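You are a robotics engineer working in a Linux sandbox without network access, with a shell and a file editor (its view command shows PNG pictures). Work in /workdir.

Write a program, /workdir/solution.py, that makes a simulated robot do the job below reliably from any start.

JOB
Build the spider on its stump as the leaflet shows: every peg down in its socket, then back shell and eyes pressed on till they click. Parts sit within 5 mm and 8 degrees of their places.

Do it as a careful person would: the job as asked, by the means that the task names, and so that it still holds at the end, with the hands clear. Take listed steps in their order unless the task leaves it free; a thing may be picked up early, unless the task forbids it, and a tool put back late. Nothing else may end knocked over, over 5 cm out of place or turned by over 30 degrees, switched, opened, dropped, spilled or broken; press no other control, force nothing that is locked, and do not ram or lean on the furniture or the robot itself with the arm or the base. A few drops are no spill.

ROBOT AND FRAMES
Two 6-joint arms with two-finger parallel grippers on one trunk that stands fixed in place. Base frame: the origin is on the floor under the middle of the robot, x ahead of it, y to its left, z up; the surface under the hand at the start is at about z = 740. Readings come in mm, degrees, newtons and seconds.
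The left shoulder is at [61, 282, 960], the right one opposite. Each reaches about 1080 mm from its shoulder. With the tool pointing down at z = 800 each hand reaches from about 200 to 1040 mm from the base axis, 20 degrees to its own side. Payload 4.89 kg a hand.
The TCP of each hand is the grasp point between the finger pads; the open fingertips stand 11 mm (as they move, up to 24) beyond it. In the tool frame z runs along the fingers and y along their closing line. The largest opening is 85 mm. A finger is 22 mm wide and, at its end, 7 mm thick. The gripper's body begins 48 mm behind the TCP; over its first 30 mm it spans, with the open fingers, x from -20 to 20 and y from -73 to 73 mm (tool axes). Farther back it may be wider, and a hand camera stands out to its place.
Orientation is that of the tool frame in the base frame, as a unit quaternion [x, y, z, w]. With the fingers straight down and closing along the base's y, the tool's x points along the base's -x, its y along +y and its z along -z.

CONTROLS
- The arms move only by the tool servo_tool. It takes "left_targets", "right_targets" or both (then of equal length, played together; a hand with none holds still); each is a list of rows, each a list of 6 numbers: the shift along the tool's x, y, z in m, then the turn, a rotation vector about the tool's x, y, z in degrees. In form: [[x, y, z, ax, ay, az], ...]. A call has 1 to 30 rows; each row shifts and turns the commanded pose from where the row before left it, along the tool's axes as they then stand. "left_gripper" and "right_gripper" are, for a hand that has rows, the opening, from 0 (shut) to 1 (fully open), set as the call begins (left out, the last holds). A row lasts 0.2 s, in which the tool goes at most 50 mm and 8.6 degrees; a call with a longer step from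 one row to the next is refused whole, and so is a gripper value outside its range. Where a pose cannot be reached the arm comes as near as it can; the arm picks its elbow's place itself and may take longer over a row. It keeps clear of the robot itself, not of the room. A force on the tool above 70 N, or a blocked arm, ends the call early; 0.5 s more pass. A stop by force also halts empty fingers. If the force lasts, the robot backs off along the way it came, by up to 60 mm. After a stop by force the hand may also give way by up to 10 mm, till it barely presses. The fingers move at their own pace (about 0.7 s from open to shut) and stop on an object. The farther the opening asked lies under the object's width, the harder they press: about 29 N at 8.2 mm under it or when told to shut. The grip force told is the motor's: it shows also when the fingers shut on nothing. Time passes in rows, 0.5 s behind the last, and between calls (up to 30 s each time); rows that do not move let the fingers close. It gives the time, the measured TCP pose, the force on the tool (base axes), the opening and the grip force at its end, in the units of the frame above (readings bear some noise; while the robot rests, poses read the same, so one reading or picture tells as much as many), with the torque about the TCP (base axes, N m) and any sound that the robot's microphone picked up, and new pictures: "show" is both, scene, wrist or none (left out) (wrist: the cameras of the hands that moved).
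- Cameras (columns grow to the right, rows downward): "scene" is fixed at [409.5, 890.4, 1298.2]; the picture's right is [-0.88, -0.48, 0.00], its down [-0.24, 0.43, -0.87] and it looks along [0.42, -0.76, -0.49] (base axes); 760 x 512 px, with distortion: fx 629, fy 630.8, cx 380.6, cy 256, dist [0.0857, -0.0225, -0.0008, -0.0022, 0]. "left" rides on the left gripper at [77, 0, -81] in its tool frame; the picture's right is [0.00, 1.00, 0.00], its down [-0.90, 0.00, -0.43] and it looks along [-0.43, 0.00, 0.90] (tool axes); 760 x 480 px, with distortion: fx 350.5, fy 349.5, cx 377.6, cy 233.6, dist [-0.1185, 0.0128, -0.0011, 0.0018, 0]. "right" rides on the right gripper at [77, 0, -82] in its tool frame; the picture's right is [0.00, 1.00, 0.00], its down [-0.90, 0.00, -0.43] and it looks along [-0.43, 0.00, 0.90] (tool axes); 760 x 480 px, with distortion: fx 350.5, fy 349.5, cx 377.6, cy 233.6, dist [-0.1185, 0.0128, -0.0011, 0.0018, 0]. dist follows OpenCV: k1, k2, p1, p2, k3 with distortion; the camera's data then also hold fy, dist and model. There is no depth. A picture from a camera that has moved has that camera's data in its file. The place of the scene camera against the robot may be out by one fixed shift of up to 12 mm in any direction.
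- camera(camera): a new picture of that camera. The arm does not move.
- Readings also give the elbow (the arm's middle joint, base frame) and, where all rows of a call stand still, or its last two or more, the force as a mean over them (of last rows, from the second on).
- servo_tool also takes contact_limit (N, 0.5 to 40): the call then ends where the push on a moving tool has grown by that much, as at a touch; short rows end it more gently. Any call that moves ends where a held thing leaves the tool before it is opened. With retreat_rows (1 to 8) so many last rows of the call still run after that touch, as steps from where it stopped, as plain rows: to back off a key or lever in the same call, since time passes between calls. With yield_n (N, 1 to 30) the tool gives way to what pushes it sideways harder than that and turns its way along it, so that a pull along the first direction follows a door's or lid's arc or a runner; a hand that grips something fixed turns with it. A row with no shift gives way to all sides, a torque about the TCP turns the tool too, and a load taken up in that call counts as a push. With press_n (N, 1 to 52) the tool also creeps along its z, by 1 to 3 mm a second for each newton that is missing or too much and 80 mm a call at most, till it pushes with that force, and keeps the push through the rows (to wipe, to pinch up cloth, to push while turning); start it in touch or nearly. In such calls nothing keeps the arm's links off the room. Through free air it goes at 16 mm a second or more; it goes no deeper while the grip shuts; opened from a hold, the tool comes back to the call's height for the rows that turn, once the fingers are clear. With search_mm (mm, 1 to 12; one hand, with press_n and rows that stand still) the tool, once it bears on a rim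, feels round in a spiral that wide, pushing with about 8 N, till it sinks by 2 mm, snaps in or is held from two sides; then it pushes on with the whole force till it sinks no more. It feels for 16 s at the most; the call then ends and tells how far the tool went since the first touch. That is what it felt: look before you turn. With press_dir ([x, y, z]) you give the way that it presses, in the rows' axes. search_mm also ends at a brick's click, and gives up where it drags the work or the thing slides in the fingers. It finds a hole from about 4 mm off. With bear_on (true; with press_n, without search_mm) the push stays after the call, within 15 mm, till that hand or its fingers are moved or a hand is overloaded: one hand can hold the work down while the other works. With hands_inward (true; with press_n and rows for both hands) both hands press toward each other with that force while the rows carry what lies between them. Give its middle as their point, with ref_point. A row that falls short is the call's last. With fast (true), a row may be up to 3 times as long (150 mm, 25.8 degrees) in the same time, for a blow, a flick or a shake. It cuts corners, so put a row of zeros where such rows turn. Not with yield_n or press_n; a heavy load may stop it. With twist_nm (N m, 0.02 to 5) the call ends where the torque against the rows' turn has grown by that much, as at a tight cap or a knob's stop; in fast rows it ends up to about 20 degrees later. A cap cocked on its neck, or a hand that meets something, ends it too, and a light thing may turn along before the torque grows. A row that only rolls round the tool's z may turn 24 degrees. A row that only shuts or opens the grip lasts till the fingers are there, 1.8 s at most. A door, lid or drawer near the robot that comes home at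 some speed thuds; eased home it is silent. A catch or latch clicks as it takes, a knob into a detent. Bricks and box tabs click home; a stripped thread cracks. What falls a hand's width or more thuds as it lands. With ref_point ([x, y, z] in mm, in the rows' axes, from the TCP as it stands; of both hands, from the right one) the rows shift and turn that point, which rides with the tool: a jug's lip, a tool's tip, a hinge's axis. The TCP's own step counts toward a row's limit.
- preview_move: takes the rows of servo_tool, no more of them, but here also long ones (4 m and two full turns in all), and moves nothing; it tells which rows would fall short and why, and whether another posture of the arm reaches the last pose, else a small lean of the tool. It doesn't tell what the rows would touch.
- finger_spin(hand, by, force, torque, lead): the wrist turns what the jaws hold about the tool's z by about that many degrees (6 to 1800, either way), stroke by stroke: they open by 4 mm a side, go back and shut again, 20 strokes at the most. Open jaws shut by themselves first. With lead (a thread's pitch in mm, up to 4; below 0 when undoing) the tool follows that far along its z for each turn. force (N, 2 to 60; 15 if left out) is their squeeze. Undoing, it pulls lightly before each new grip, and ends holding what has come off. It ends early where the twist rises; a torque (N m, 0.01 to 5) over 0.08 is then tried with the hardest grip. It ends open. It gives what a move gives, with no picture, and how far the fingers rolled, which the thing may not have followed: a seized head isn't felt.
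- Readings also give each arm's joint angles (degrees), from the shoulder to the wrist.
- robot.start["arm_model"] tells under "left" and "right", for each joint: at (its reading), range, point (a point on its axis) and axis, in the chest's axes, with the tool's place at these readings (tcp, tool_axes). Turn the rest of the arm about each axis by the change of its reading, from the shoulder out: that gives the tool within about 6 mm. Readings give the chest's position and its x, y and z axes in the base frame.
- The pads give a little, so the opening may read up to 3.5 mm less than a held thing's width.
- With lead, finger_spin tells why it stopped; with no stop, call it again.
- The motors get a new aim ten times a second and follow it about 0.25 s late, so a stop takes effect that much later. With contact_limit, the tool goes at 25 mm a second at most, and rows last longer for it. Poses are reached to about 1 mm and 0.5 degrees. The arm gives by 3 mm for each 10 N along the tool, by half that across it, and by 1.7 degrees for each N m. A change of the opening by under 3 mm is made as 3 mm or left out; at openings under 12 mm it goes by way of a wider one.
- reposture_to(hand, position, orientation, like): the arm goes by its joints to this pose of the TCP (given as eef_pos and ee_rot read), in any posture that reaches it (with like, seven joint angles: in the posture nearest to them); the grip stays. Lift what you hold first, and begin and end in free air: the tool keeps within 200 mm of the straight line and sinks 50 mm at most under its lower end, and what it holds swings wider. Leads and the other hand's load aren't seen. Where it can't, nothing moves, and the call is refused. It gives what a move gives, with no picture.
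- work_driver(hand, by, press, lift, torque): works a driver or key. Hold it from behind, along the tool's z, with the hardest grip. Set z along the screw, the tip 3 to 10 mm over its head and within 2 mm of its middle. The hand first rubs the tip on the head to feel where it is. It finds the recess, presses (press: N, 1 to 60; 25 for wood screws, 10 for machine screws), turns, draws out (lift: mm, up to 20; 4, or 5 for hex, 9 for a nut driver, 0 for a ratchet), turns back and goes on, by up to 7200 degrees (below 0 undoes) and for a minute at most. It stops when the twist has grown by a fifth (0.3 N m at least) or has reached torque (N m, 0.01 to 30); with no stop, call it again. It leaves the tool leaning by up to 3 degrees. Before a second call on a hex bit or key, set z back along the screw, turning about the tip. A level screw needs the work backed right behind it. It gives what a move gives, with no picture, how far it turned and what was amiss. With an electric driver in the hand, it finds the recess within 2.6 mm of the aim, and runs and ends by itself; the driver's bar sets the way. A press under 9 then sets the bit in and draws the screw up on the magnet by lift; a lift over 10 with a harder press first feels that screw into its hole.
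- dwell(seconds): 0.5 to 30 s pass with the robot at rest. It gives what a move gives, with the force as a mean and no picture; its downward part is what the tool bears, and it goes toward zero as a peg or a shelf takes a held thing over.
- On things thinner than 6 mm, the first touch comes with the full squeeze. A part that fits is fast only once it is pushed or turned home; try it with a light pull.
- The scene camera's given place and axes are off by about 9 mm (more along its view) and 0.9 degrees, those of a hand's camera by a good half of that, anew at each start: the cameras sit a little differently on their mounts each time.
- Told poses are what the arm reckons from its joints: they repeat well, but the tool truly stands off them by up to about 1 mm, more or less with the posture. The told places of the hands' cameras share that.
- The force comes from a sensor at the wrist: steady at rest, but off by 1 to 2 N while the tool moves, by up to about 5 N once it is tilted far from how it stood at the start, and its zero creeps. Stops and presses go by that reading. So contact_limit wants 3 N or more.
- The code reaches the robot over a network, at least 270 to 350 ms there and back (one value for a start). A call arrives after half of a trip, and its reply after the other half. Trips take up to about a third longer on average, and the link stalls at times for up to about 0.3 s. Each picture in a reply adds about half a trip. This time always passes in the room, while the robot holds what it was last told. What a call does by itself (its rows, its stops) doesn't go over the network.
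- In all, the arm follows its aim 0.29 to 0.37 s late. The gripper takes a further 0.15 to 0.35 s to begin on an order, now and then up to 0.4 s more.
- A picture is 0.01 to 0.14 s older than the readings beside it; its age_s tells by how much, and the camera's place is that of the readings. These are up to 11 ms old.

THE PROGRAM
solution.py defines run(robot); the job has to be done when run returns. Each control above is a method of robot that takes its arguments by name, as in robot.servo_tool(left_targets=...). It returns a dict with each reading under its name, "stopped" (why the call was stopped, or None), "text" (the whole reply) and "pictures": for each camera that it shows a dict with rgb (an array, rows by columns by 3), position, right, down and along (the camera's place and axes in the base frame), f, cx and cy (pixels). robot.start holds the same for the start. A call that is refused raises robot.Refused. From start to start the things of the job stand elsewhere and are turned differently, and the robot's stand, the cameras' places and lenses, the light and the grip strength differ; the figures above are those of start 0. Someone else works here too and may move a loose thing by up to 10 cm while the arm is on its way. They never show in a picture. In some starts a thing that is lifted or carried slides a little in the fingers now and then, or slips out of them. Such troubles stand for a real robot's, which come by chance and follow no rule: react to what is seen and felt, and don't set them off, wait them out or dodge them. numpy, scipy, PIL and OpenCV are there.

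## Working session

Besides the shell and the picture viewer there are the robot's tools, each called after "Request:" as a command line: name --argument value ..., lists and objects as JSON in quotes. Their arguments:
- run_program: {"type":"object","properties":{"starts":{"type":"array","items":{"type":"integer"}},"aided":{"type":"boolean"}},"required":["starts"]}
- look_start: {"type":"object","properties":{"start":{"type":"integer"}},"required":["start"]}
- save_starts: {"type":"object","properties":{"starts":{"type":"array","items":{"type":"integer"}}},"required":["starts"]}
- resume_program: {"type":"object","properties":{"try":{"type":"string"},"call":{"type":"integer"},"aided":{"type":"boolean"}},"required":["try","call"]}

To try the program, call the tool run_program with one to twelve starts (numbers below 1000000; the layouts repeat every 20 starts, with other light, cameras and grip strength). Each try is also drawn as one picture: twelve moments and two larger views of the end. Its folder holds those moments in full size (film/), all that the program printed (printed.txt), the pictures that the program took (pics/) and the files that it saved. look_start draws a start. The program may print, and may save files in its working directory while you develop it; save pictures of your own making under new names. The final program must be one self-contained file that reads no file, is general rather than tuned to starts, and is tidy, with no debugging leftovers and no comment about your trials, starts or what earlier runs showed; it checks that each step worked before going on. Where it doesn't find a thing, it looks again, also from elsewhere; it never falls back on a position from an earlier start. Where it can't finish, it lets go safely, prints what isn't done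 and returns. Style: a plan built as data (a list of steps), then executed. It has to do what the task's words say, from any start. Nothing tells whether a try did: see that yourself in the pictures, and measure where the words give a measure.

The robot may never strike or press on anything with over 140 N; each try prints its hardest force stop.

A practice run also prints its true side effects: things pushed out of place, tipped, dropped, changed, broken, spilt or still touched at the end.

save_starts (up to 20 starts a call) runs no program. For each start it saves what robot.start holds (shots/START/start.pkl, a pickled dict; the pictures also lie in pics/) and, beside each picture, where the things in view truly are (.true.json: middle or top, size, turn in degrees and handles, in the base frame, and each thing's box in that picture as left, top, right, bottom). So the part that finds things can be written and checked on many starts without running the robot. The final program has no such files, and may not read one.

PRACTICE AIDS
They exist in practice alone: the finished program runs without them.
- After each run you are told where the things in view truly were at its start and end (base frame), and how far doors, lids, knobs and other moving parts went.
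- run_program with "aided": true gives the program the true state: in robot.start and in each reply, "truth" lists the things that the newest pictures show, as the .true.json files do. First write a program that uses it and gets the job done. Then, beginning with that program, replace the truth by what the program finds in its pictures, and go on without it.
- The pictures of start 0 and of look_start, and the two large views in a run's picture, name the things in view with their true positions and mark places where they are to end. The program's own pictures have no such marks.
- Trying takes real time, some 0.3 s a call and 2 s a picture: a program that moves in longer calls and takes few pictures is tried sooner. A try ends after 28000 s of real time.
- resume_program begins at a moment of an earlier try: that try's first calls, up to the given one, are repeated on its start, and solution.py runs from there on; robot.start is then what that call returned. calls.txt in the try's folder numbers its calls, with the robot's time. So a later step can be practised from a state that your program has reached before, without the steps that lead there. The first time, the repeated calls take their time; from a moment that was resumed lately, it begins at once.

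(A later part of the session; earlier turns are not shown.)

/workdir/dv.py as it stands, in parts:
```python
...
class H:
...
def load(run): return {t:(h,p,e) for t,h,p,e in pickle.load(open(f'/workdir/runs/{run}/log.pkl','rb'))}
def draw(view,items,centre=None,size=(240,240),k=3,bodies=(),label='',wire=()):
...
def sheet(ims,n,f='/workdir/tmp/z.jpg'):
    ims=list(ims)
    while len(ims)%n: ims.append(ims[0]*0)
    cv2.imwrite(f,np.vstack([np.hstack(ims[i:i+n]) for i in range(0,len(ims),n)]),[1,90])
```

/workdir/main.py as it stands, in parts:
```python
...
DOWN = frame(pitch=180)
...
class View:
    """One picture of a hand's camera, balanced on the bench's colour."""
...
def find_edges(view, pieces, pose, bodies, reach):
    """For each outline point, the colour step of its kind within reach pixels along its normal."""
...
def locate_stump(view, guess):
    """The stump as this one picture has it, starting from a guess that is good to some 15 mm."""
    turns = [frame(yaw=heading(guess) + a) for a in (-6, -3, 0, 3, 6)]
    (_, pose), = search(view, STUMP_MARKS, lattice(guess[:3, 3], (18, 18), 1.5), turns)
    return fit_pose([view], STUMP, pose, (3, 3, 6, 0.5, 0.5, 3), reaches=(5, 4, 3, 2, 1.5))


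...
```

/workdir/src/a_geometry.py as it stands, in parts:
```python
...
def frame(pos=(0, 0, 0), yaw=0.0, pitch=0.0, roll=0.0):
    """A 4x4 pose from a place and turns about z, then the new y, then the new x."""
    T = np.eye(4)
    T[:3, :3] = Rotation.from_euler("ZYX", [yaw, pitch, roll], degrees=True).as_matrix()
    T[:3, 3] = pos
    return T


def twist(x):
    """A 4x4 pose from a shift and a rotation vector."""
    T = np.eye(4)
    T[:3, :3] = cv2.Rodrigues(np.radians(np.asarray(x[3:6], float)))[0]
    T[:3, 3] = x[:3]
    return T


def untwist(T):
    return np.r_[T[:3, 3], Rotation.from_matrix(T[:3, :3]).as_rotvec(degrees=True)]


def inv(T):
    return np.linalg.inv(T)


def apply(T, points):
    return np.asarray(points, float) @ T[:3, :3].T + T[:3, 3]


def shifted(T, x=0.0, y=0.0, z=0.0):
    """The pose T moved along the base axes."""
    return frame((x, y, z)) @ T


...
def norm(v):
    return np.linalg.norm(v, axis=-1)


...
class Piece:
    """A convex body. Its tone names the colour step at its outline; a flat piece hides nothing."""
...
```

```bash
cd /workdir && cat src/d_hand.py src/e_calib.py dbg.py dv.py exp1.py
```

```text
# ---------------------------------------------------------------- moving an arm

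STILL = [0.0] * 6
TRAVEL_Z = 925.0  # TCP height at which a held leg's foot clears the spider's knees


class Failure(Exception):
    """A step that did not work."""


def tool_pose(pos, yaw=0.0, lean=0.0):
    """The fingers down, leaning by lean toward the heading yaw; the camera trails behind."""
    return frame(pos, yaw, -lean) @ DOWN


class Hand:
    """An arm with its gripper and camera. Its pose is reckoned from the camera's steady readings."""

    def __init__(self, robot, name):
        self.robot, self.name, self.side = robot, name, 1 if name == "left" else -1
        self.base = np.add(robot.start["chest position"], robot.start["arm_model"][name]["point"][0])
        self.mount = np.eye(4)
        self.stump = None
        self.reading = robot.start
        self.pose = View(robot.start["pictures"][name], self, self.opening).tool
        self.bias = self.pose[:3, 3] - self.reading[name + "_eef_pos"]

    @property
    def opening(self):
        return self.reading[self.name + "_width"]

    @property
    def force(self):
        return np.array(self.reading[self.name + "_contact_force"])

    def measured(self):
        T = np.eye(4)
        T[:3, :3] = Rotation.from_quat(self.reading[self.name + "_ee_rot"]).as_matrix()
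        T[:3, 3] = self.reading[self.name + "_eef_pos"] + self.bias
        return T

    def posture(self, T):
        """The stretch from shoulder to wrist (817 mm at most), the arm's swing and the wrist's roll."""
        wrist = T[:3, 3] - 242 * T[:3, 2] - self.base
        swing = np.arctan2(wrist[1], wrist[0]) + self.side * np.arcsin(134 / max(norm(wrist[:2]), 135))
        inward = self.side * np.array([np.sin(swing), -np.cos(swing), 0])
        ahead = self.side * np.cross(inward, T[:3, 2])
        ahead /= norm(ahead) + 1e-9
        roll = np.arctan2(np.cross(ahead, T[:3, 0]) @ T[:3, 2], -ahead @ T[:3, 0])
        return norm(wrist - 134 * inward - 100 * ahead), np.degrees(swing), np.degrees(roll)

    def reaches(self, *poses):
        return all(300 < stretch < 806 and abs(roll) < 168 for stretch, _, roll in map(self.posture, poses))

    def angles(self, T):
        """The tool's yaw, pitch and roll, the yaw counted the way round that the wrist allows."""
        angles = Rotation.from_matrix((T @ DOWN)[:3, :3]).as_euler("ZYX", degrees=True)
        _, swing, roll = self.posture(T)
        angles[0] = swing + roll + wrap(angles[0] - swing - roll)
        return angles

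    def rows(self, targets, step):
        rows, at = [], self.pose
        for target in targets:
            start, end = (np.r_[T[:3, 3], self.angles(T)] for T in (at, target))
            count = int(max(norm(end[:3] - start[:3]) / step, abs(end[3:] - start[3:]).sum() / 8)) + 1
            for x in np.linspace(start, end, count + 1)[1:]:
                to = frame(x[:3], *x[3:]) @ DOWN
                rows.append(untwist(inv(at) @ to) * (1e-3, 1e-3, 1e-3, 1, 1, 1))
                at = to
        return rows

    def servo(self, rows, opening=None, **options):
        if opening is not None:
            options[self.name + "_gripper"] = float(np.clip(opening / 85, 0, 1))
        options[self.name + "_targets"] = [[float(v) for v in row] for row in rows]
        self.reading = self.robot.servo_tool(**options)
        for row in rows:
            self.pose = self.pose @ twist(np.multiply(row, (1e3, 1e3, 1e3, 1, 1, 1)))
        off = untwist(inv(self.pose) @ self.measured())
        if self.reading["stopped"] or norm(off[:3]) > 2.5 or norm(off[3:]) > 1.5:
            self.pose = self.measured()
        return self.reading

    def move(self, *targets, step=40.0, opening=None):
        """Go through the poses in straight lines."""
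        rows = self.rows(targets, step) + [STILL]
        for first in range(0, len(rows), 30):
            if self.servo(rows[first:first + 30], opening)["stopped"]:
                raise Failure(f"the {self.name} arm was stopped: {self.reading['stopped']}")
        if norm(self.pose[:3, 3] - targets[-1][:3, 3]) > 8:
            raise Failure(f"the {self.name} arm fell short of its goal")

    def feel(self, target, force=4.0, step=4.0):
        """Go toward the pose and stop at a touch; tells whether there was one."""
        return bool(self.servo(self.rows([target], step)[:30], contact_limit=force)["stopped"])

    def travel(self, target, opening=None):
        """Go to the pose over the top of everything on the bench."""
        way = [shifted(T, z=TRAVEL_Z - T[2, 3]) for T in (self.pose, target) if T[2, 3] < TRAVEL_Z - 1]
        self.move(*way, target, opening=opening)

    def grip(self, opening):
        self.servo([STILL], opening)
        return self.opening

    def look(self):
        view = View(self.robot.camera(camera=self.name)["pictures"][self.name], self, self.opening)
        self.pose = view.tool
        self.bias += 0.3 * (self.pose[:3, 3] - self.reading[self.name + "_eef_pos"] - self.bias)
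        return view

    def park(self):
        self.travel(tool_pose((560, 430 * self.side, 980)))


def locate_stump(view, guess):
    """The stump as this one picture has it, starting from a guess that is good to some 15 mm."""
    turns = [frame(yaw=heading(guess) + a) for a in (-6, -3, 0, 3, 6)]
    (_, pose), = search(view, STUMP_MARKS, lattice(guess[:3, 3], (18, 18), 1.5), turns)
    return fit_pose([view], STUMP, pose, (3, 3, 6, 0.5, 0.5, 3), reaches=(5, 4, 3, 2, 1.5))


def solve_mount(hand, views, poses):
    """Set the camera's true mount and the stump's pose from the poses that single views gave."""
    seen = [inv(view.pose) @ pose for view, pose in zip(views, poses)]
    stump = frame((*np.mean([p[:2, 3] for p in poses], 0), SEAT_Z), heading(poses[0]))

    def unpack(x):
        return twist(x[:6]), stump @ frame(x[6:9], x[9])

    def misses(x):
        mount, pose = unpack(x)
        out = [untwist(inv(pose) @ view.told @ mount @ s) / (0.25, 0.25, 0.3, 0.3, 0.3, 0.15)
               for view, s in zip(views, seen)]
        return np.concatenate(out + [x / (8, 8, 8, 1, 1, 1, 50, 50, 1.0, 5)])

    result = least_squares(misses, np.zeros(10), loss="soft_l1")
    hand.mount, hand.stump = unpack(result.x)
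    return np.sqrt(np.mean(result.fun ** 2))


# ---- development only
import pickle as _pk, time as _time
_LOG=[];_F=open('dev.txt','w')
def note(*a):
    print(*[np.round(x,2).tolist() if isinstance(x,(np.ndarray,float,np.floating)) else x for x in a],file=_F,flush=True)
_look=Hand.look;_servo=Hand.servo
def _dlook(self,tag=None):
    import sys
    cmd=self.pose.copy();cam=self.robot.camera;got={}
    class R:
        def camera(s,**k): got.update(cam(**k));return got
    rb=self.robot;self.robot=R()
    try: v=_look(self)
    finally: self.robot=rb
    tag=tag or f'{len(_LOG)}_{sys._getframe(1).f_code.co_name}'
    _LOG.append((tag,self.name,got['pictures'][self.name],dict(w=self.opening,mount=self.mount.copy(),stump=self.stump,truth=got.get('truth'),t=self.reading['time_s'])))
    note('look',tag,self.name,self.reading['time_s'],v.tool[:3,3],'off',untwist(inv(cmd)@v.tool),'w',self.opening)
    return v
def _dservo(self,rows,opening=None,**o):
    r=_servo(self,rows,opening,**o)
    ex=[l[:200] for l in r['text'].split('\n') if not l.startswith(('left','right','chest','time'))]
    if ex or r['stopped']: note('   !',r['time_s'],[e[:75] if 'changed by as much' in e else e for e in ex],self.measured()[:3,3],self.force,self.opening)
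    return r
Hand.look=_dlook;Hand.servo=_dservo
def _save(): _pk.dump(_LOG,open('log.pkl','wb'))
from main import *
import pickle,time
np.set_printoptions(precision=2,suppress=True,linewidth=200)
class H:
    def __init__(s,x=np.zeros(6)): s.mount=twist(x)
def load(run): return {t:(h,p,e) for t,h,p,e in pickle.load(open(f'/workdir/runs/{run}/log.pkl','rb'))}
def draw(view,items,centre=None,size=(240,240),k=3,bodies=(),label='',wire=()):
    if centre is None: c=np.array([380,240])
    else: c=view.pixels(np.array(centre,float))
    x0=int(np.clip(c[0]-size[0]/2,0,760-size[0]));y0=int(np.clip(c[1]-size[1]/2,0,480-size[1]))
    im=np.clip(view.rgb[y0:y0+size[1],x0:x0+size[0],::-1]*1.0,0,255)
    im=(255*(im/255)**0.8).astype(np.uint8)
    im=cv2.resize(im,None,fx=k,fy=k,interpolation=cv2.INTER_CUBIC)
    for pieces,pose in items:
        P,N,T=outline(view,pieces,pose,bodies)
        for q in view.pixels(apply(pose,P)):
            cv2.circle(im,tuple(np.rint((((q-[x0,y0])+.5)*k-.5)*16).astype(int)),14,(0,255,0),-1,cv2.LINE_AA,4)
    for pieces,pose in wire:
        for p in pieces:
            w=apply(pose,p.points)
            if apply(inv(view.pose),w)[:,2].min()<5: continue
            q=((view.pixels(w)-[x0,y0]+.5)*k-.5).astype(np.int32)
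            cv2.polylines(im,[cv2.convexHull(q)],True,(255,255,0),1)
    im=im[::-1,::-1].copy();cv2.putText(im,label,(3,14),0,.5,(255,0,255),1,cv2.LINE_AA);return im
def sheet(ims,n,f='/workdir/tmp/z.jpg'):
    ims=list(ims)
    while len(ims)%n: ims.append(ims[0]*0)
    cv2.imwrite(f,np.vstack([np.hstack(ims[i:i+n]) for i in range(0,len(ims),n)]),[1,90])
def run(robot):
    try: job(robot)
    finally: _save()
def aim(h,p,dist,yaw,lean):
    T=tool_pose((0,0,0),yaw,lean);c=T@CAMERA_ON_TOOL
    d=c[:3,:3]@np.array([0,-0.2,0.98])
    return shifted(T,*(np.array(p)-dist*d-c[:3,3]))
def job(robot):
    L,R=Hand(robot,'left'),Hand(robot,'right');Y=76
    def see(h,tag,p,dist,yaw,lean):
        T=aim(h,p,dist,yaw,lean)
        if not h.reaches(T,shifted(T,z=max(0,925-T[2,3]))): note('skip',tag,h.posture(T));return
        h.travel(T);h.look(tag);note(h.posture(T),h.reading[h.name+'_joint angles'])
    R.park()
    for h in(L,R):
        for i,(d,yaw,lean) in enumerate(((220,0,0),(150,0,0),(150,0,35),(150,90,0),(150,90,35),(150,-90,0),(150,-90,35),(150,140*h.side,0),(150,-140*h.side,10),(165,0,-10),(170,45*-h.side,30),(170,45*h.side,30))):
            see(h,f'cal{h.name}{i}',(815,Y,782),d,yaw,lean)
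        h.park()
    for i,(p,d,yaw,lean) in enumerate((((810,180,790),140,0,0),((810,180,790),150,90,45),((810,180,790),150,45,30),((810,180,790),150,140,10),((820,225,790),150,90,20),((820,270,790),160,0,0),((820,270,790),160,0,30),((820,270,790),160,90,10),((820,315,790),160,-90,10),((820,360,790),170,-45,20),((820,315,790),170,150,0),((820,360,790),160,0,0),((815,430,790),160,0,0),((815,430,790),160,0,35),((815,430,790),160,-90,45),((815,430,790),160,-90,0),((815,430,790),160,-150,10))):
        see(L,f'rack{i}',(p[0],p[1]+Y,p[2]),d,yaw,lean)
    for i,(d,yaw,lean) in enumerate(((150,0,0),(140,0,25),(140,0,50),(140,90,0),(140,-90,40))):
        see(R,f'shell{i}',(644,-152,755),d,yaw,lean);see(R,f'eye{i}',(770,-410,748),d,yaw,lean)
    for k,(name,src,g,op) in enumerate((('long',(780,270),(47,34),24),('short',(780,225),(40,30),24),('feeler',(780,180),(22,28),24),('abd',(790,430),(40,16),62))):
        T=tool_pose((src[0]+g[0],Y+src[1],782+g[1]),0,0)
        L.travel(shifted(T,z=40),op);L.look(name+'pre');L.move(T,step=15);L.grip(0);L.look(name+'closed')
        L.move(shifted(T,z=16),step=5);L.travel(tool_pose((760,150,930),0,0));L.look(name+'held')
        R.travel(aim(R,(760-g[0]/2,150,930-g[1]),150,90,62));R.look(name+'side')
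        R.travel(aim(R,(760-g[0],150,930-g[1]),170,50,62));R.look(name+'side2')
        R.travel(tool_pose((660,-150,950),0,0))
        L.travel(shifted(T,z=18));L.look(name+'back');L.feel(shifted(T,z=-1));L.grip(op)
    L.park()
```

```bash
cd /workdir && cat t1.py t2.py; ls runs runs/007* | head -60; cat runs/007*/dev.txt | cut -c1-220 | tail -120
```

```text
from dv import *
def calib(views,h,stump):
    n=len(views)
    def place(k,v):
        return lambda x: v.told@m0@inv(twist(x[:6])) @ inv(v.told@m0) @ shifted(stump@twist(np.r_[x[6:9],0,0,x[9]]),*x[10+3*k:13+3*k])
    m0=h.mount
    return place
for run,Y in(('006_start1',26),('006_start3',-24)):
  L=load(run)
  for hn in('left','right'):
    h=H()
    views=[View(L[f'cal{hn}{i}'][1],h,85) for i in range(5)]
    t0=time.time()
    (sc,S),=search(views[0],STUMP_MARKS,lattice((800,0,SEAT_Z),(200,300),4),[frame(yaw=a) for a in(-20,-10,0,10,20)]);print(sc,untwist(S),time.time()-t0)
    P=[]
    for v in views:
        (sc,p),=search(v,STUMP_MARKS,lattice(S[:3,3],(20,20),1.5),[frame(yaw=heading(S)+a) for a in(-6,-3,0,3,6)])
        p2,f=fit_pose([v],STUMP,p,(3,3,5,.5,.5,3),reaches=(5,4,3,2,1.5));print('  ',round(sc,2),untwist(p),untwist(p2),round(f.support,2),f.spread);P.append(p2)
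    if hn=='right': sheet([draw(v,[(STUMP,p)],p[:3,3]+[-15,0,0],(260,260),2,wire=[v.fingers]) for v,p in zip(views,P)]+[draw(View(L['1closed'][1],H(),10.5),[],None,(260,260),2)],3)
L=load('005_start0');h=H(np.load('tmp/c0.npy'))
ims=[]
for t,w in(('pre',25.7),('closed',10.5)):
    v=View(L[t][1],h,w);ims.append(draw(v,[(LONG_LEG.pieces,frame((780,396.8,782))),(SHORT_LEG.pieces,frame((780,351.8,782))),(FEELER.pieces,frame((780,306.8,782)))],None,(760,480),2,wire=[v.fingers]))
sheet(ims[:1],1,'tmp/s.jpg')
from dv import *
L=load('007_start7');M={}
for hn in('left','right'):
    h=H();tags=[t for t in L if t.startswith('cal'+hn)]
    views=[View(L[t][1],h,85) for t in tags];g=frame((826,76,782))
    for it in range(2):
        R=[locate_stump(v,g) for v in views]
        e=solve_mount(h,views,[r[0] for r in R]);g=h.stump
        print(hn,untwist(h.mount),untwist(h.stump),e)
    for t,v in zip(tags,views):
        p,f=fit_pose([v],STUMP,h.stump,(2,2,2,.01,.01,1),reaches=(3,2,1.5));print(t,untwist(inv(h.stump)@p),round(f.support,2))
    M[hn]=(h.mount,h.stump)
pickle.dump(M,open('tmp/m7.pkl','wb'))
h={k:H(untwist(v[0])) for k,v in M.items()}
ims=[]
for n,g in(('long',(47,34)),('short',(40,30)),('feeler',(22,28)),('abd',(40,16))):
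    t=n+'side';v=View(L[t][1],h['right'],85);tool=View(L[n+'held'][1],h['left'],10).tool
    K={'long':LONG_LEG,'short':SHORT_LEG,'feeler':FEELER,'abd':FEELER}[n]
    p=tool@DOWN@frame((-g[0],0,-g[1]))
    ims.append(draw(v,[(K.pieces,p)] if n!='abd' else [],apply(p,[40,0,10]),(340,220),2,wire=[(gripper(10.5 if n!='abd' else 47.5)[:6],tool)]))
for t in('shell2','eye0'):
    ims.append(draw(View(L[t][1],h['right'],85),[],(644,-152,755) if t[0]=='s' else (770,-410,748),(170,110),4))
sheet(ims,2)
runs:
002_start1
003_start0
004_start0
005_start0
006_start1
006_start3
007_start7

runs/007_start7:
calls.txt
dev.txt
film
film.png
log.pkl
pics
printed.txt
solution.py
look calleft0 left 4.6 [838.97, 76.0, 913.47] off [0.08, -0.0, 0.11, -0.0, 0.02, 0.0] w 85.2
(np.float64(766.3158872594083), np.float64(-14.765044477812243), np.float64(14.765044477812243)) [14.8, 55.9, 0.0, 40.4, 96.2, 90.0, 14.8]
look calleft1 left 7.0 [855.67, 75.82, 845.57] off [0.23, -0.18, 0.05, 0.01, 0.02, -0.02] w 85.2
(np.float64(767.2683258310199), np.float64(-14.477928426473811), np.float64(14.477928426473811)) [14.6, 61.3, 0.0, 40.1, 101.2, 90.0, 14.5]
look calleft2 left 10.5 [812.35, 76.26, 858.22] off [-0.65, 0.26, -0.33, 0.23, 0.14, -0.06] w 85.2
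(np.float64(608.2277778479955), np.float64(-18.297236989192243), np.float64(15.155748524900499)) [18.3, 46.3, 0.0, 83.8, 163.6, 100.1, 15.2]
look calleft3 left 16.2 [813.74, 116.71, 845.17] off [0.19, 1.26, 0.45, 0.31, -0.42, -0.23] w 85.2
(np.float64(713.9037951336655), np.float64(-12.38659849086016), np.float64(102.38659849086015)) [12.6, 51.7, 0.0, 58.6, 110.6, 90.5, 102.8]
skip calleft4 (np.float64(801.0903434625926), np.float64(-24.169232942728655), np.float64(118.71613581549745))
look calleft5 left 23.3 [815.22, 34.75, 846.03] off [-0.36, 0.22, -0.41, 0.14, -0.32, 0.28] w 85.2
(np.float64(747.6956554814747), np.float64(-17.907782092635532), np.float64(-72.09221790736446)) [17.9, 57.6, 0.0, 47.3, 104.7, 89.7, -72.4]
look calleft6 left 26.8 [815.05, 78.92, 857.77] off [-0.18, 0.05, -0.12, 0.09, 0.06, 0.09] w 85.2
(np.float64(676.149811043764), np.float64(-5.113869203354522), np.float64(-83.76521433354847)) [5.2, 49.9, 0.0, 68.1, 121.4, 55.2, -83.9]
look calleft7 left 37.1 [783.75, 102.31, 844.94] off [0.04, -0.07, 0.68, 0.07, 0.05, -0.21] w 85.2
(np.float64(690.7349353546688), np.float64(-13.93430574116849), np.float64(153.9343057411685)) [14.0, 48.6, 0.0, 64.6, 113.2, 90.0, 154.2]
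look calleft8 left 48.1 [792.32, 57.13, 851.14] off [-0.16, -0.12, 0.65, -0.1, 0.05, -0.09] w 85.2
(np.float64(738.3549128169292), np.float64(-14.464577999407203), np.float64(-125.95128748226753)) [14.5, 54.8, 0.0, 50.8, 99.9, 81.9, -125.8]
skip calleft9 (np.float64(819.420099326032), np.float64(-13.664464271515888), np.float64(13.46448416177906))
look calleft10 left 53.6 [808.51, 82.89, 871.99] off [-0.72, 0.28, 0.37, 0.17, 0.21, -0.03] w 85.2
(np.float64(610.0595156682099), np.float64(-9.858017322443079), np.float64(-31.366541212885124)) [9.9, 43.0, 0.0, 83.1, 151.1, 73.3, -31.4]
look calleft11 left 58.5 [807.47, 69.15, 872.46] off [-0.34, 0.48, -0.39, 0.38, -0.04, -0.18] w 85.2
(np.float64(691.3576996075808), np.float64(-23.680282506936745), np.float64(65.74096928280674)) [23.7, 50.7, 0.0, 64.8, 127.8, 117.6, 65.8]
skip calright0 (np.float64(836.9687522628498), np.float64(24.14698789630947), np.float64(-24.14698789630947))
skip calright1 (np.float64(837.9872144473355), np.float64(23.721750141032008), np.float64(-23.72175014103201))
look calright2 right 67.5 [812.21, 76.47, 857.89] off [-0.34, 0.47, -0.15, 0.09, 0.0, 0.15] w 85.2
(np.float64(693.3342873920975), np.float64(29.192649162301638), np.float64(-24.592181452998403)) [29.3, 56.0, 0.0, 63.7, 151.0, 106.4, 24.9]
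skip calright3 (np.float64(826.6456505930863), np.float64(27.106412539420717), np.float64(62.89358746057927))
look calright4 right 72.4 [814.5, 72.44, 857.96] off [0.25, 0.5, -0.64, -0.15, 0.18, -0.21] w 85.2
(np.float64(729.0174941431109), np.float64(15.893551895777765), np.float64(70.83263754842599)) [15.9, 58.3, 0.0, 53.6, 122.4, 56.7, -71.2]
look calright5 right 81.3 [814.77, 35.0, 845.01] off [-0.11, -0.23, 0.61, 0.08, 0.07, 0.01] w 85.2
(np.float64(781.8372100040948), np.float64(22.344158955171146), np.float64(-112.34415895517112)) [22.3, 64.6, 0.0, 33.6, 98.1, 89.9, 112.4]
skip calright6 (np.float64(895.2626264284006), np.float64(32.40269886687947), np.float64(-127.768802872458))
look calright7 right 85.3 [783.82, 49.49, 845.18] off [-0.03, 0.26, 0.44, 0.1, 0.09, -0.0] w 85.2
(np.float64(763.0641603895356), np.float64(24.05726441753521), np.float64(-164.0572644175352)) [24.0, 60.4, 0.0, 41.9, 102.3, 89.9, 164.1]
skip calright8 (np.float64(809.304757574195), np.float64(24.039676897938087), np.float64(116.30716974400352))
skip calright9 (np.float64(886.2264443309936), np.float64(22.504875124808237), np.float64(-22.196387985315397))
look calright10 right 94.3 [808.35, 69.38, 872.84] off [-1.21, 0.02, -0.32, 0.15, 0.08, 0.09] w 85.2
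(np.float64(679.3677416792557), np.float64(21.389505462924998), np.float64(20.73396525835189)) [21.5, 51.5, 0.0, 67.3, 146.7, 78.7, -20.5]
look calright11 right 99.2 [807.53, 82.38, 871.51] off [-0.19, -0.77, 0.63, -0.25, 0.04, -0.16] w 85.2
(np.float64(784.3808504929144), np.float64(32.951966199395706), np.float64(-76.1552899145655)) [32.9, 66.1, 0.0, 33.2, 106.4, 119.2, 75.9]
look rack0 left 107.8 [853.55, 256.21, 844.27] off [-0.25, 0.21, -0.35, -0.19, 0.17, 0.13] w 85.2
(np.float64(710.1293042739355), np.float64(-2.1516720923469377), np.float64(2.1516720923469377)) [2.3, 51.6, 0.0, 58.9, 110.3, 90.2, 2.1]
look rack1 left 113.9 [809.35, 240.43, 863.73] off [-0.23, 0.65, 0.47, 0.09, 0.07, -0.06] w 85.2
(np.float64(727.7609976373491), np.float64(-15.772997700814607), np.float64(111.77484796518225)) [15.8, 56.1, 0.0, 54.3, 95.3, 132.8, 111.8]
look rack2 left 118.0 [813.3, 257.99, 865.56] off [-0.13, -0.92, 0.05, -0.1, 0.12, -0.2] w 85.2
(np.float64(609.3909179318321), np.float64(-9.454034071926698), np.float64(50.476060318129385)) [9.6, 42.6, 0.0, 83.2, 144.1, 114.0, 50.9]
look rack3 left 123.5 [787.11, 274.7, 859.98] off [-0.37, 0.39, -0.16, 0.03, -0.17, 0.15] w 85.2
(np.float64(685.4612994060323), np.float64(-2.8600638796527904), np.float64(143.28133625648755)) [3.0, 45.8, 0.0, 65.8, 103.5, 96.1, 143.3]
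look rack4 left 127.6 [820.05, 317.59, 862.95] off [0.36, -0.05, 0.75, 0.05, -0.21, 0.13] w 85.2
(np.float64(683.8161163292009), np.float64(-3.816777033532946), np.float64(94.06093434705966)) [4.0, 47.2, 0.0, 66.3, 112.1, 110.2, 94.1]
look rack5 left 132.9 [858.99, 345.99, 863.57] off [-0.5, -0.01, -0.24, -0.02, -0.2, -0.04] w 85.2
(np.float64(705.728870655822), np.float64(4.331774624377421), np.float64(-4.331774624377421)) [-4.2, 49.2, 0.0, 60.6, 110.0, 90.0, -4.2]
look rack6 left 136.2 [816.53, 345.16, 873.0] off [-0.01, -0.84, -0.28, 0.16, 0.26, -0.07] w 85.2
(np.float64(543.9002927364753), np.float64(5.4555243479028865), np.float64(-4.728190601818407)) [-5.3, 36.6, 0.0, 96.5, 162.7, 87.2, -4.6]
look rack7 left 141.5 [819.62, 372.11, 868.57] off [-0.87, 0.38, 0.48, 0.05, -0.04, 0.12] w 85.2
(np.float64(669.7168842676127), np.float64(3.273227814817299), np.float64(86.67638971108984)) [-3.2, 44.0, 0.0, 70.1, 114.7, 100.0, 86.6]
look rack8 left 148.6 [819.84, 364.77, 869.07] off [-1.07, -0.16, 0.02, -0.34, 0.03, -0.18] w 85.2
(np.float64(665.3487560949372), np.float64(9.24588181138295), np.float64(-99.38599506528854)) [-9.1, 42.9, 0.0, 71.4, 113.1, 80.1, -99.0]
look rack9 left 152.5 [823.98, 432.57, 880.41] off [0.23, 0.39, -0.13, 0.1, -0.02, -0.08] w 85.2
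(np.float64(611.697590334822), np.float64(16.622378743851236), np.float64(-60.10705266769005)) [-16.6, 38.2, 0.0, 83.1, 131.0, 72.4, -60.1]
look rack10 left 161.3 [789.11, 409.3, 873.12] off [0.18, -0.41, -0.08, 0.01, -0.16, -0.01] w 85.2
(np.float64(635.5842703000253), np.float64(9.740621809565777), np.float64(140.25937819043423)) [-9.6, 38.9, 0.0, 77.7, 116.5, 90.1, 140.4]
look rack11 left 167.6 [858.61, 435.88, 863.0] off [-0.12, -0.12, 0.32, 0.09, -0.08, -0.0] w 85.2
(np.float64(702.5030779880333), np.float64(10.814064976402069), np.float64(-10.814064976402069)) [-10.7, 48.7, 0.0, 61.5, 110.3, 89.9, -10.8]
look rack12 left 170.5 [853.2, 506.52, 863.4] off [0.28, 0.52, -0.07, 0.07, -0.07, -0.01] w 85.2
(np.float64(702.0022028506369), np.float64(15.857968884804249), np.float64(-15.857968884804249)) [-15.8, 48.5, 0.0, 61.7, 110.3, 89.9, -15.9]
look rack13 left 174.0 [804.3, 506.11, 872.89] off [-0.29, 0.11, -0.71, -0.06, 0.26, -0.02] w 85.2
(np.float64(516.2264946702106), np.float64(20.74372717372788), np.float64(-17.236315047173342)) [-20.6, 35.7, 0.0, 101.7, 170.4, 78.5, -17.2]
look rack14 left 179.1 [815.48, 529.98, 868.46] off [-0.04, 0.48, 0.89, -0.12, 0.15, 0.15] w 85.2
(np.float64(716.2241033866507), np.float64(30.042894463850946), np.float64(-129.28003744469945)) [-29.9, 52.4, 0.0, 57.8, 83.9, 52.2, -129.2]
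look rack15 left 182.8 [814.6, 467.56, 863.53] off [0.05, -0.4, -0.2, 0.1, -0.17, 0.19] w 85.2
(np.float64(660.6965037593919), np.float64(13.811222667726028), np.float64(-103.81122266772603)) [-13.8, 42.9, 0.0, 72.1, 114.9, 89.9, -104.0]
look rack16 left 187.1 [792.59, 493.34, 869.25] off [-0.62, -0.24, -0.25, -0.13, 0.23, -0.09] w 85.2
(np.float64(685.0880186622222), np.float64(16.954121296593417), np.float64(-167.14568553148803)) [-16.9, 44.4, 0.0, 66.5, 101.4, 87.7, -167.0]
look shell0 right 191.0 [684.11, -150.79, 818.61] off [0.78, 1.21, 0.01, -0.06, -0.01, 0.21] w 85.2
(np.float64(575.4909346664206), np.float64(11.855524729297503), np.float64(-11.855524729297503)) [12.0, 37.0, 0.0, 90.5, 127.5, 90.0, 12.2]
look eye0 right 195.4 [811.65, -410.14, 812.07] off [-0.75, -0.14, -0.45, 0.24, 0.25, -0.3] w 85.2
(np.float64(645.718238408635), np.float64(-9.508160701404087), np.float64(9.508160701404089)) [-9.4, 45.8, 0.0, 75.1, 120.7, 90.3, -9.7]
look shell1 right 199.9 [661.23, -151.84, 822.24] off [-0.73, 0.16, 0.25, 0.03, -0.12, 0.08] w 85.2
(np.float64(460.26147685723686), np.float64(14.58596711650026), np.float64(-13.270069657778553)) [14.7, 32.7, 0.0, 111.4, 168.6, 96.2, 13.4]
look eye1 right 204.4 [785.84, -410.45, 815.08] off [0.59, -0.45, -0.19, 0.05, -0.14, 0.05] w 85.2
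(np.float64(519.801474426331), np.float64(-11.46805403264637), np.float64(10.418283654934122)) [-11.5, 38.6, 0.0, 101.3, 164.6, 85.2, -10.3]
look shell2 right 208.9 [631.02, -152.07, 823.04] off [-0.48, -0.07, 0.23, -0.1, 0.07, 0.01] w 85.2
(np.float64(387.6872035231171), np.float64(18.249860122257125), np.float64(-11.967173897922276)) [18.3, 40.9, 0.0, 123.5, 212.9, 103.8, 12.0]
look eye2 right 213.4 [756.22, -410.2, 816.08] off [0.01, -0.2, -0.41, -0.07, 0.05, -0.0] w 85.2
(np.float64(432.7667626477008), np.float64(-14.062855353847224), np.float64(9.146924123581629)) [-14.1, 44.2, 0.0, 116.3, 209.5, 79.2, -9.1]
look shell3 right 219.9 [643.78, -108.15, 808.56] off [-0.55, 0.22, 0.36, 0.21, 0.11, -0.09] w 85.2
(np.float64(555.6004645135159), np.float64(16.386214649327123), np.float64(73.61378535067287)) [16.5, 36.0, 0.0, 94.4, 130.6, 90.2, -73.5]
look eye3 right 224.6 [769.46, -367.15, 801.03] off [0.46, 0.54, 0.88, -0.13, -0.17, 0.33] w 85.2
(np.float64(605.1146806746232), np.float64(-6.546522946492418), np.float64(96.54652294649242)) [-6.6, 42.0, 0.0, 84.4, 126.3, 89.9, -96.2]
look shell4 right 234.3 [643.66, -151.7, 823.97] off [-0.8, -0.34, 0.89, -0.15, -0.04, -0.33] w 85.2
(np.float64(621.3142577433363), np.float64(25.363222209634937), np.float64(-121.75031613320691)) [25.4, 43.8, 0.0, 81.2, 105.3, 125.6, 121.4]
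look eye4 right 238.8 [768.19, -409.28, 817.52] off [-0.83, -1.81, 0.19, 0.06, 0.08, 0.01] w 85.2
(np.float64(618.8040916497123), np.float64(2.660623127687728), np.float64(-93.47144143263442)) [2.7, 46.7, 0.0, 81.9, 126.3, 129.9, 93.6]
look longpre left 245.3 [827.21, 346.54, 855.32] off [-0.21, 0.54, 0.68, 0.0, 0.13, -0.04] w 23.6
look longclosed left 249.2 [826.9, 346.53, 816.62] off [0.1, 0.53, -0.62, 0.01, 0.14, -0.03] w 10.8
look longheld left 254.7 [759.09, 149.61, 928.68] off [0.91, -0.39, 1.32, -0.04, -0.13, -0.04] w 10.8
look longside right 262.1 [738.09, 114.64, 961.84] off [-0.64, -1.59, 1.49, 0.23, 0.18, -0.11] w 85.2
look longside2 right 265.0 [676.96, 106.8, 966.59] off [0.16, -0.16, 0.22, 0.06, -0.0, 0.12] w 85.2
look longback left 272.4 [827.42, 345.9, 834.4] off [-0.42, -0.1, -0.4, -0.03, -0.15, -0.03] w 10.8
   ! 275.2 ['stopped in row 5 (left hand): the force on the tool changed by as much as w'] [827.05, 345.53, 816.73] [1.2, 0.6, 0.6] 10.8
look shortpre left 279.2 [820.07, 301.29, 852.2] off [-0.07, 0.29, -0.2, 0.12, 0.23, 0.02] w 23.6
look shortclosed left 283.3 [819.95, 300.33, 811.75] off [0.05, -0.67, 0.25, -0.31, 0.04, 0.01] w 10.8
look shortheld left 288.5 [759.74, 150.61, 930.55] off [0.26, 0.61, -0.55, 0.31, 0.11, 0.03] w 10.8
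look shortside right 294.2 [739.2, 113.36, 966.02] off [-0.2, 0.8, 0.28, -0.23, -0.17, 0.01] w 85.2
look shortside2 right 297.2 [684.32, 106.86, 970.68] off [-0.04, -0.4, 0.43, 0.09, -0.1, 0.08] w 85.2
look shortback left 304.4 [820.3, 301.67, 829.99] off [-0.3, 0.67, 0.01, 0.01, -0.07, 0.09] w 10.8
   ! 307.3 ['stopped in row 5 (left hand): the force on the tool changed by as much as w'] [819.51, 300.57, 811.46] [0.7, -0.3, 0.8] 10.8
look feelerpre left 311.4 [802.43, 256.46, 850.23] off [-0.43, 0.46, -0.23, -0.13, -0.09, -0.42] w 23.6
look feelerclosed left 315.4 [801.65, 255.41, 809.75] off [0.35, -0.59, 0.25, -0.15, -0.11, 0.07] w 10.0
look feelerheld left 321.1 [760.52, 151.4, 930.23] off [-0.52, 1.4, -0.23, 0.28, 0.12, 0.08] w 10.0
look feelerside right 326.6 [748.2, 113.2, 967.13] off [0.67, 0.8, 0.56, 0.15, 0.3, -0.16] w 85.2
look feelerside2 right 329.4 [701.46, 106.28, 972.82] off [0.3, -0.11, -0.52, -0.12, 0.09, -0.21] w 85.2
look feelerback left 337.3 [802.39, 256.41, 828.68] off [-0.39, 0.41, -0.68, -0.06, -0.06, 0.06] w 10.0
   ! 340.1 ['stopped in row 5 (left hand): the force on the tool changed by as much as w'] [801.58, 255.37, 809.64] [0.4, 0.2, 1.0] 10.0
look abdpre left 345.4 [828.9, 505.66, 837.52] off [1.1, -0.34, 0.48, 0.15, 0.14, 0.09] w 61.9
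look abdclosed left 350.0 [830.91, 506.35, 798.22] off [-0.91, 0.35, -0.22, 0.15, 0.13, -0.42] w 47.5
look abdheld left 356.2 [757.7, 149.86, 928.1] off [0.04, 0.13, 0.04, 0.03, 0.04, -0.05] w 47.5
look abdside right 361.9 [739.61, 113.21, 980.76] off [-0.77, 0.39, -0.21, 0.1, -0.09, -0.17] w 85.2
   ! 364.8 ['stops so far: 1, the hardest at 70 N', 'stopped in row 7 (right hand): the force on the tool passed its limit at 70 N (the readings are from after the stop) (hand on the other arm); the commanded pose is now
```

View /workdir/start0/pics/000_scene.png

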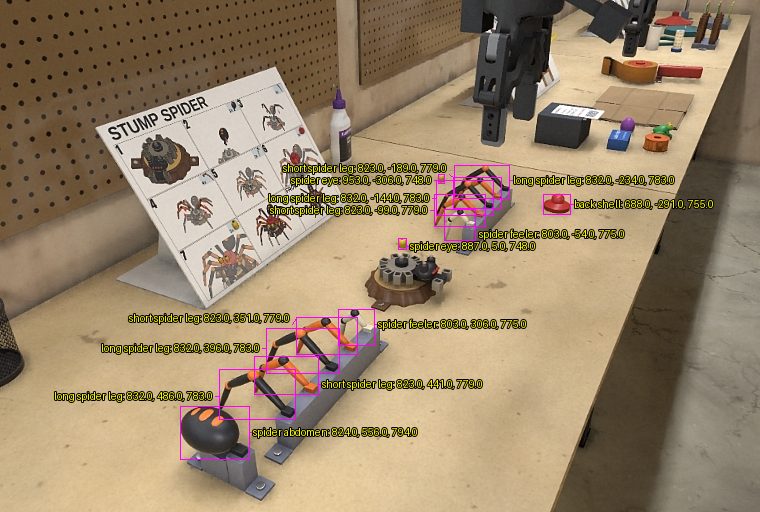

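```bash
cd /workdir && cat > t3.py <<'E'
from dv import *
L=load('007_start7')
h=H();tags=[t for t in L if t.startswith('calleft')]
views=[View(L[t][1],h,85) for t in tags];g=frame((826,76,782))
M=pickle.load(open('tmp/m7.pkl','rb'))
h.mount=M['left'][0]
for t,v in zip(tags,views):
    p,f=locate_stump(v,M['left'][1]);print(t,untwist(inv(M['left'][1])@p),round(f.support,2))
print(untwist(M['left'][0]),untwist(M['left'][1]),untwist(M['right'][0]),untwist(M['right'][1]))
ims=[draw(View(L[t][1],h,85),[],None,(760,480),1,label=t) for t in('rack1','rack4','rack12','rack13','rack14','rack15')]
sheet(ims,2)
print(L['rack0'][2]['truth'])
E
python3 t3.py
```

```text
calleft0 [-0.15  0.13 -0.05 -0.03 -0.03 -0.03] 0.98
calleft1 [ 4.25 -0.03 -0.87  0.   -0.13 -0.03] 0.19
calleft2 [-0.31  0.07  0.02  0.12  0.04  0.04] 0.95
calleft3 [ 0.06 -0.12 -0.06  0.05  0.15  0.03] 0.99
calleft5 [-0.14  0.1   0.12 -0.11  0.1   0.02] 0.99
calleft6 [ 1.78 -6.16  1.08  0.15  0.   -5.51] 0.2
calleft7 [ 0.02  0.09 -0.01  0.07  0.12  0.05] 1.0
calleft8 [-0.08  0.1   0.11 -0.07  0.04  0.03] 0.96
calleft10 [-0.02  0.04 -0.36  0.13  0.04  0.05] 0.95
calleft11 [-0.04 -0.1   0.16 -0.06  0.18  0.01] 0.91
[ 0.21  2.89 -2.37 -0.32 -0.44 -0.07] [824.47  76.28 781.96   0.     0.    -0.13] [ 0.77  1.96 -2.26 -0.08 -0.54 -0.54] [824.71  75.73 783.21   0.     0.     0.16]
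[{'name': 'long spider leg', 'centre': [832.0, 346.0, 783.0], 'size': [117.0, 11.0, 84.0], 'yaw': 0.0, 'tilt': 1, 'foot_top_z': [740.0, 826.0]}, {'name': 'long spider leg', 'centre': [832.0, 436.0, 783.0], 'size': [117.0, 11.0, 84.0], 'yaw': 0.0, 'tilt': 1, 'foot_top_z': [740.0, 826.0]}, {'name': 'long spider leg', 'centre': [832.0, -194.0, 783.0], 'size': [117.0, 11.0, 84.0], 'yaw': 0.0, 'tilt': 1, 'foot_top_z': [740.0, 826.0]}, {'name': 'long spider leg', 'centre': [832.0, -284.0, 783.0], 'size': [117.0, 11.0, 84.0], 'yaw': 0.0, 'tilt': 1, 'foot_top_z': [740.0, 826.0]}, {'name': 'short spider leg', 'centre': [823.0, 301.0, 779.0], 'size': [99.0, 11.0, 76.0], 'yaw': 0.0, 'tilt': 1, 'foot_top_z': [740.0, 818.0]}, {'name': 'short spider leg', 'centre': [823.0, 391.0, 779.0], 'size': [99.0, 11.0, 76.0], 'yaw': 0.0, 'tilt': 1, 'foot_top_z': [740.0, 818.0]}, {'name': 'short spider leg', 'centre': [823.0, -149.0, 779.0], 'size': [99.0, 11.0, 76.0], 'yaw': 0.0, 'tilt': 1, 'foot_top_z': [740.0, 818.0]}, {'name': 'short spider leg', 'centre': [823.0, -239.0, 779.0], 'size': [99.0, 11.0, 76.0], 'yaw': 0.0, 'tilt': 1, 'foot_top_z': [740.0, 818.0]}, {'name': 'spider feeler', 'centre': [803.0, 256.0, 775.0], 'size': [59.0, 10.0, 68.0], 'yaw': 0.0, 'tilt': 2, 'foot_top_z': [740.0, 810.0]}, {'name': 'spider feeler', 'centre': [803.0, -104.0, 775.0], 'size': [59.0, 10.0, 68.0], 'yaw': 0.0, 'tilt': 2, 'foot_top_z': [740.0, 810.0]}, {'name': 'spider abdomen', 'centre': [824.0, 506.0, 794.0], 'size': [82.0, 48.0, 48.0], 'yaw': 0.0, 'tilt': 0, 'foot_top_z': [770.0, 818.0]}, {'name': 'back shell', 'centre': [644.0, -152.0, 755.0], 'size': [52.0, 52.0, 30.0], 'yaw': -36.0, 'tilt': 0, 'foot_top_z': [740.0, 769.0]}, {'name': 'spider eye', 'centre': [770.0, -410.0, 748.0], 'size': [15.0, 15.0,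 16.0], 'yaw': -171.0, 'tilt': 0, 'foot_top_z': [740.0, 756.0]}, {'name': 'spider eye', 'centre': [993.0, -254.0, 748.0], 'size': [15.0, 15.0, 16.0], 'yaw': -142.0, 'tilt': 0, 'foot_top_z': [740.0, 756.0]}, {'name': 'spider leaflet', 'centre': [1044.0, 46.0, 873.0], 'size': [420.0, 193.0, 265.0], 'yaw': -99.0, 'tilt': 0, 'foot_top_z': [740.0, 1005.0]}, {'name': 'shipping label', 'centre': [765.0, -758.0, 815.0], 'size': [76.0, 114.0, 0.0], 'yaw': -90.0, 'tilt': 0, 'foot_top_z': [814.0, 816.0]}]
```

View /workdir/tmp/z.jpg

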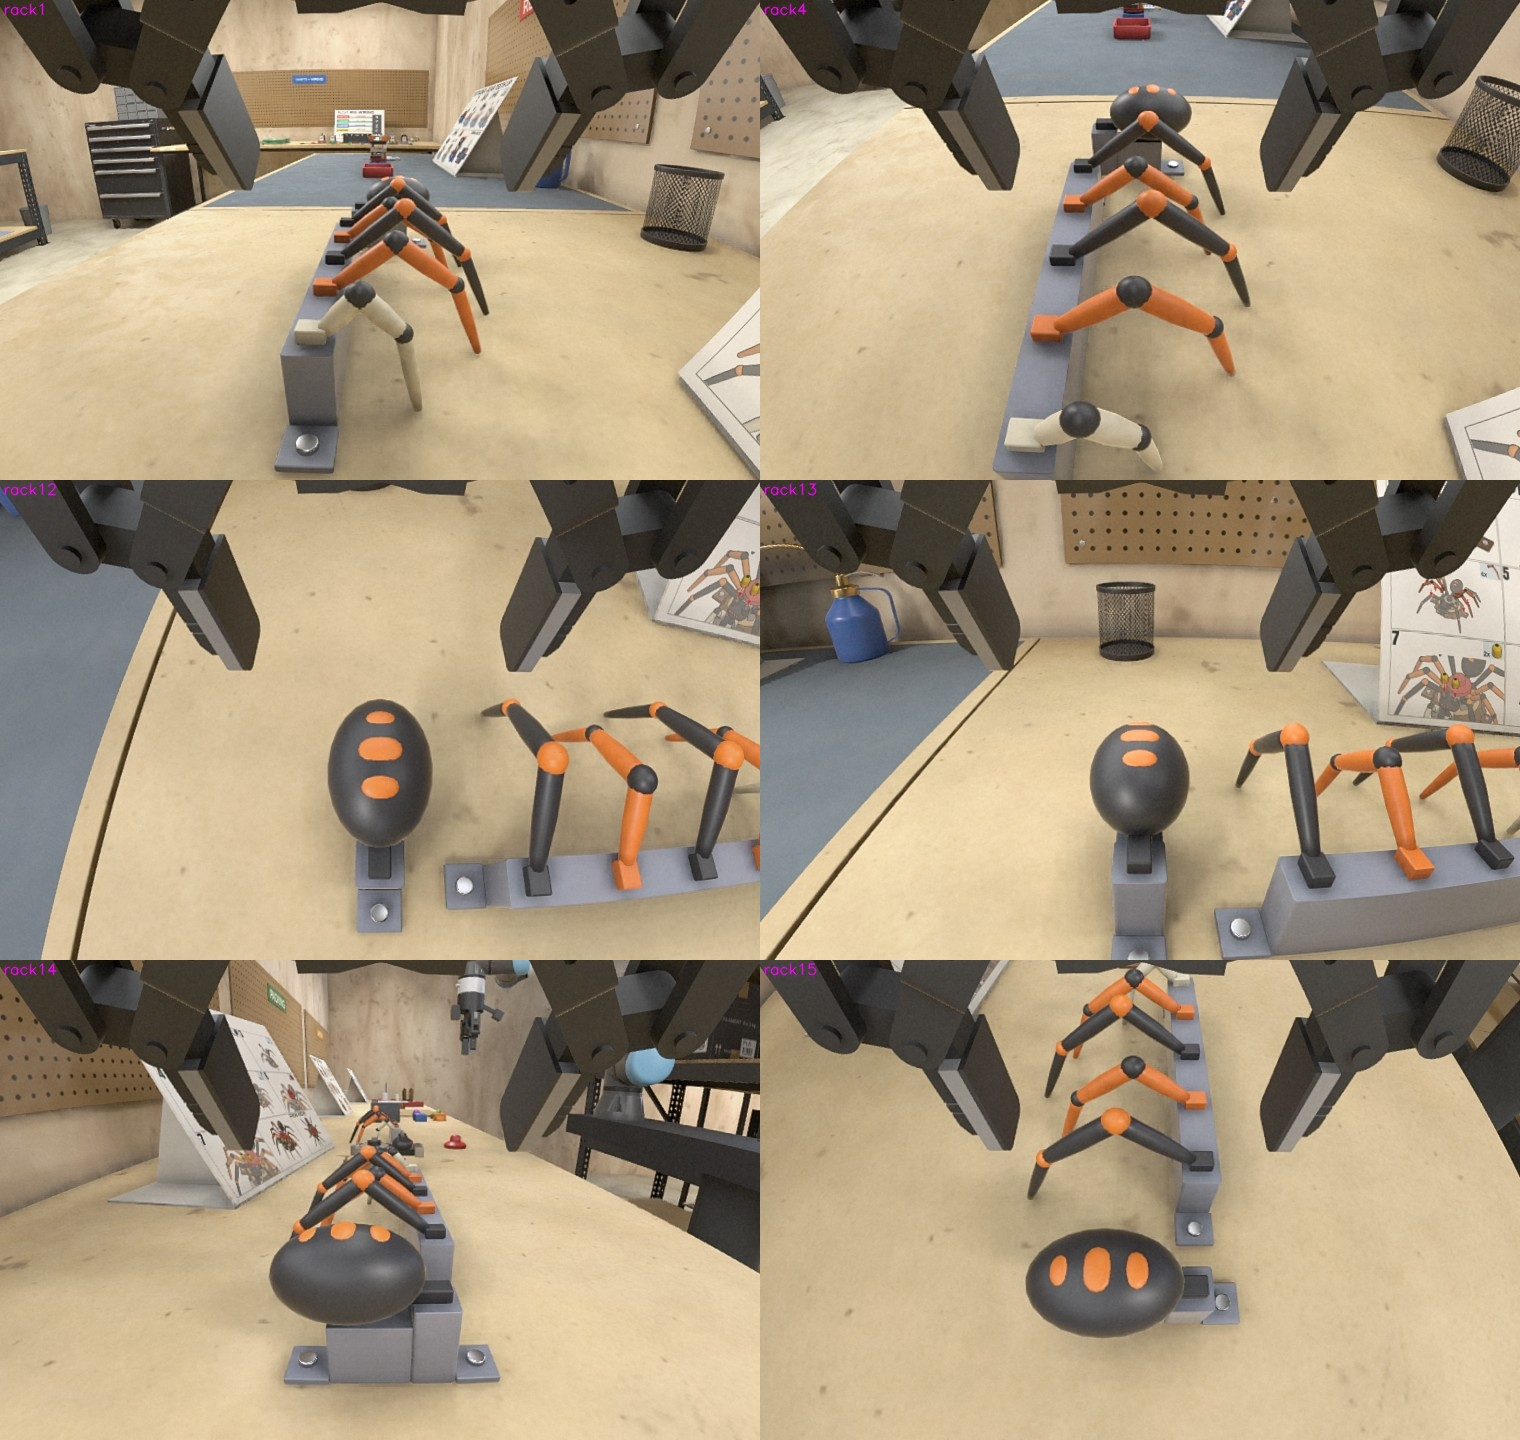

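```bash
cd /workdir && cat > shp.py <<'E'
from dv import *
from scipy.optimize import least_squares
def undist(view,px):
    l=view.lens;K=np.array([[l['f'],0,l['cx']],[0,l['fy'],l['cy']],[0,0,1]])
    return cv2.undistortPointsIter(np.asarray(px,float).reshape(-1,1,2),K,np.array(l['dist'],float),None,None,(3,30,1e-9)).reshape(-1,2)*l['f']
def fitshape(make,p0,sig,poses,psig,obs,reaches=(4,3,2,1.5),vs=(.3,.3,.3)):
    """make(p)->[(points,tone)], poses: dict name->T, obs: list (view,[pose names],bodies)"""
    names=list(poses);n=len(p0);x=np.r_[p0,np.zeros(6*len(names)+3*len(obs))]
    x0=x.copy();S=np.r_[sig,np.concatenate([psig[k] for k in names]),np.tile(vs,len(obs))]
    def P(x,k,j): i=names.index(k);o=n+6*len(names)+3*j;return shifted(poses[k]@twist(x[n+6*i:n+6*i+6]),*x[o:o+3])
    for reach in reaches:
        raw=make(x[:n]);pcs=[Piece(p,t) for p,t in raw];E=[]
        for j,(v,ks,bodies) in enumerate(obs):
            for k in ks:
                for i,pc in enumerate(pcs):
                    if pc.tone is None: continue
                    one=[Piece(p,t if ii==i else None) for ii,(p,t) in enumerate(raw)] if 0 else None
                    tones=[q.tone for q in pcs]
                    for q in pcs: q.tone=None
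                    pc.tone=tones[i]
                    try: e=find_edges(v,pcs,P(x,k,j),bodies,reach)
                    except ValueError: e=None
                    for q,t in zip(pcs,tones): q.tone=t
                    if e is None or len(e.points)<2: continue
                    u=undist(v,e.pixels);t=undist(v,e.pixels+0.5*np.c_[-e.normals[:,1],e.normals[:,0]])-u
                    nn=np.c_[t[:,1],-t[:,0]]/norm(t)[:,None]
                    q=apply(inv(v.pose)@P(x,k,j),e.points);here=v.lens['f']*q[:,:2]/q[:,2:]
                    # nearest two support vertices -> use affine weights of raw points
                    pts=raw[i][0];qq=apply(inv(v.pose)@P(x,k,j),pts);fl=v.lens['f']*qq[:,:2]/qq[:,2:]
                    order=cv2.convexHull(fl.astype(np.float32),returnPoints=False).ravel();a,b=order,np.roll(order,-1)
                    d=pts[b]-pts[a];s=np.clip(((e.points[:,None]-pts[a])*d).sum(-1)/((d*d).sum(-1)+1e-12),0,1)
                    dist=norm(e.points[:,None]-pts[a]-s[...,None]*d);m=dist.argmin(1)
                    E.append((j,k,i,a[m],b[m],s[np.arange(len(m)),m],u,nn,e.weights))
        def res(y,each=False):
            raw=make(y[:n]);out=[];C={}
            for j,k,i,a,b,s,u,nn,w in E:
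                v=obs[j][0];pts=raw[i][0];p=pts[a]+(pts[b]-pts[a])*s[:,None]
                if (j,k) not in C: C[j,k]=inv(v.pose)@P(y,k,j)
                q=apply(C[j,k],p);out.append(((v.lens['f']*q[:,:2]/q[:,2:]-u)*nn).sum(1)*np.sqrt(w))
            return out if each else np.concatenate(out)
        r=res(x);J=np.stack([(res(x+1e-2*d)-r)/1e-2 for d in np.eye(len(x))],1);c=np.zeros(len(x))
        for sc in np.geomspace(reach,.25*reach,8):
            t=1/(1+((r+J@c)/sc)**2)**2;N=J.T@(J*t[:,None])+np.diag(np.maximum(S,1e-3)**-2.)
            c=-np.linalg.solve(N,J.T@(t*r)+(x-x0)/np.maximum(S,1e-3)**2)
        x=x+c;r=res(x);print('reach',reach,len(r),'med',np.median(abs(r)).round(3),'in',(abs(r)<.8).mean().round(2))
    return x[:n],{k:poses[k]@twist(x[n+6*i:n+6*i+6]) for i,k in enumerate(names)},lambda k,j:P(x,k,j),np.sqrt(np.diag(np.linalg.inv(N)))[:n]
E
cat > t4.py <<'E'
from shp import *
import sys
L=load('007_start7');M=pickle.load(open('tmp/m7.pkl','rb'));h={k:H(untwist(v[0])) for k,v in M.items()}
V=lambda t:View(L[t][1],h[L[t][0]],L[t][2]['w'])
ims=[]
for n,g in(('long',(47,34)),('short',(40,30)),('feeler',(22,28)),('abd',(40,16))):
    tool=V(n+'held').tool;p=tool@DOWN@frame((-g[0],0,-g[1]))
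    ims.append(draw(V(n+'side'),[],apply(p,[5,0,0]),(110,110),6,label=n))
    ims.append(draw(V(n+'held'),[],apply(p,[10,0,5]),(165,165),4,label=n))
sheet(ims[0::2]+ims[1::2],4)
E
python3 t4.py
```

```text
(no output)
```

View /workdir/tmp/z.jpg

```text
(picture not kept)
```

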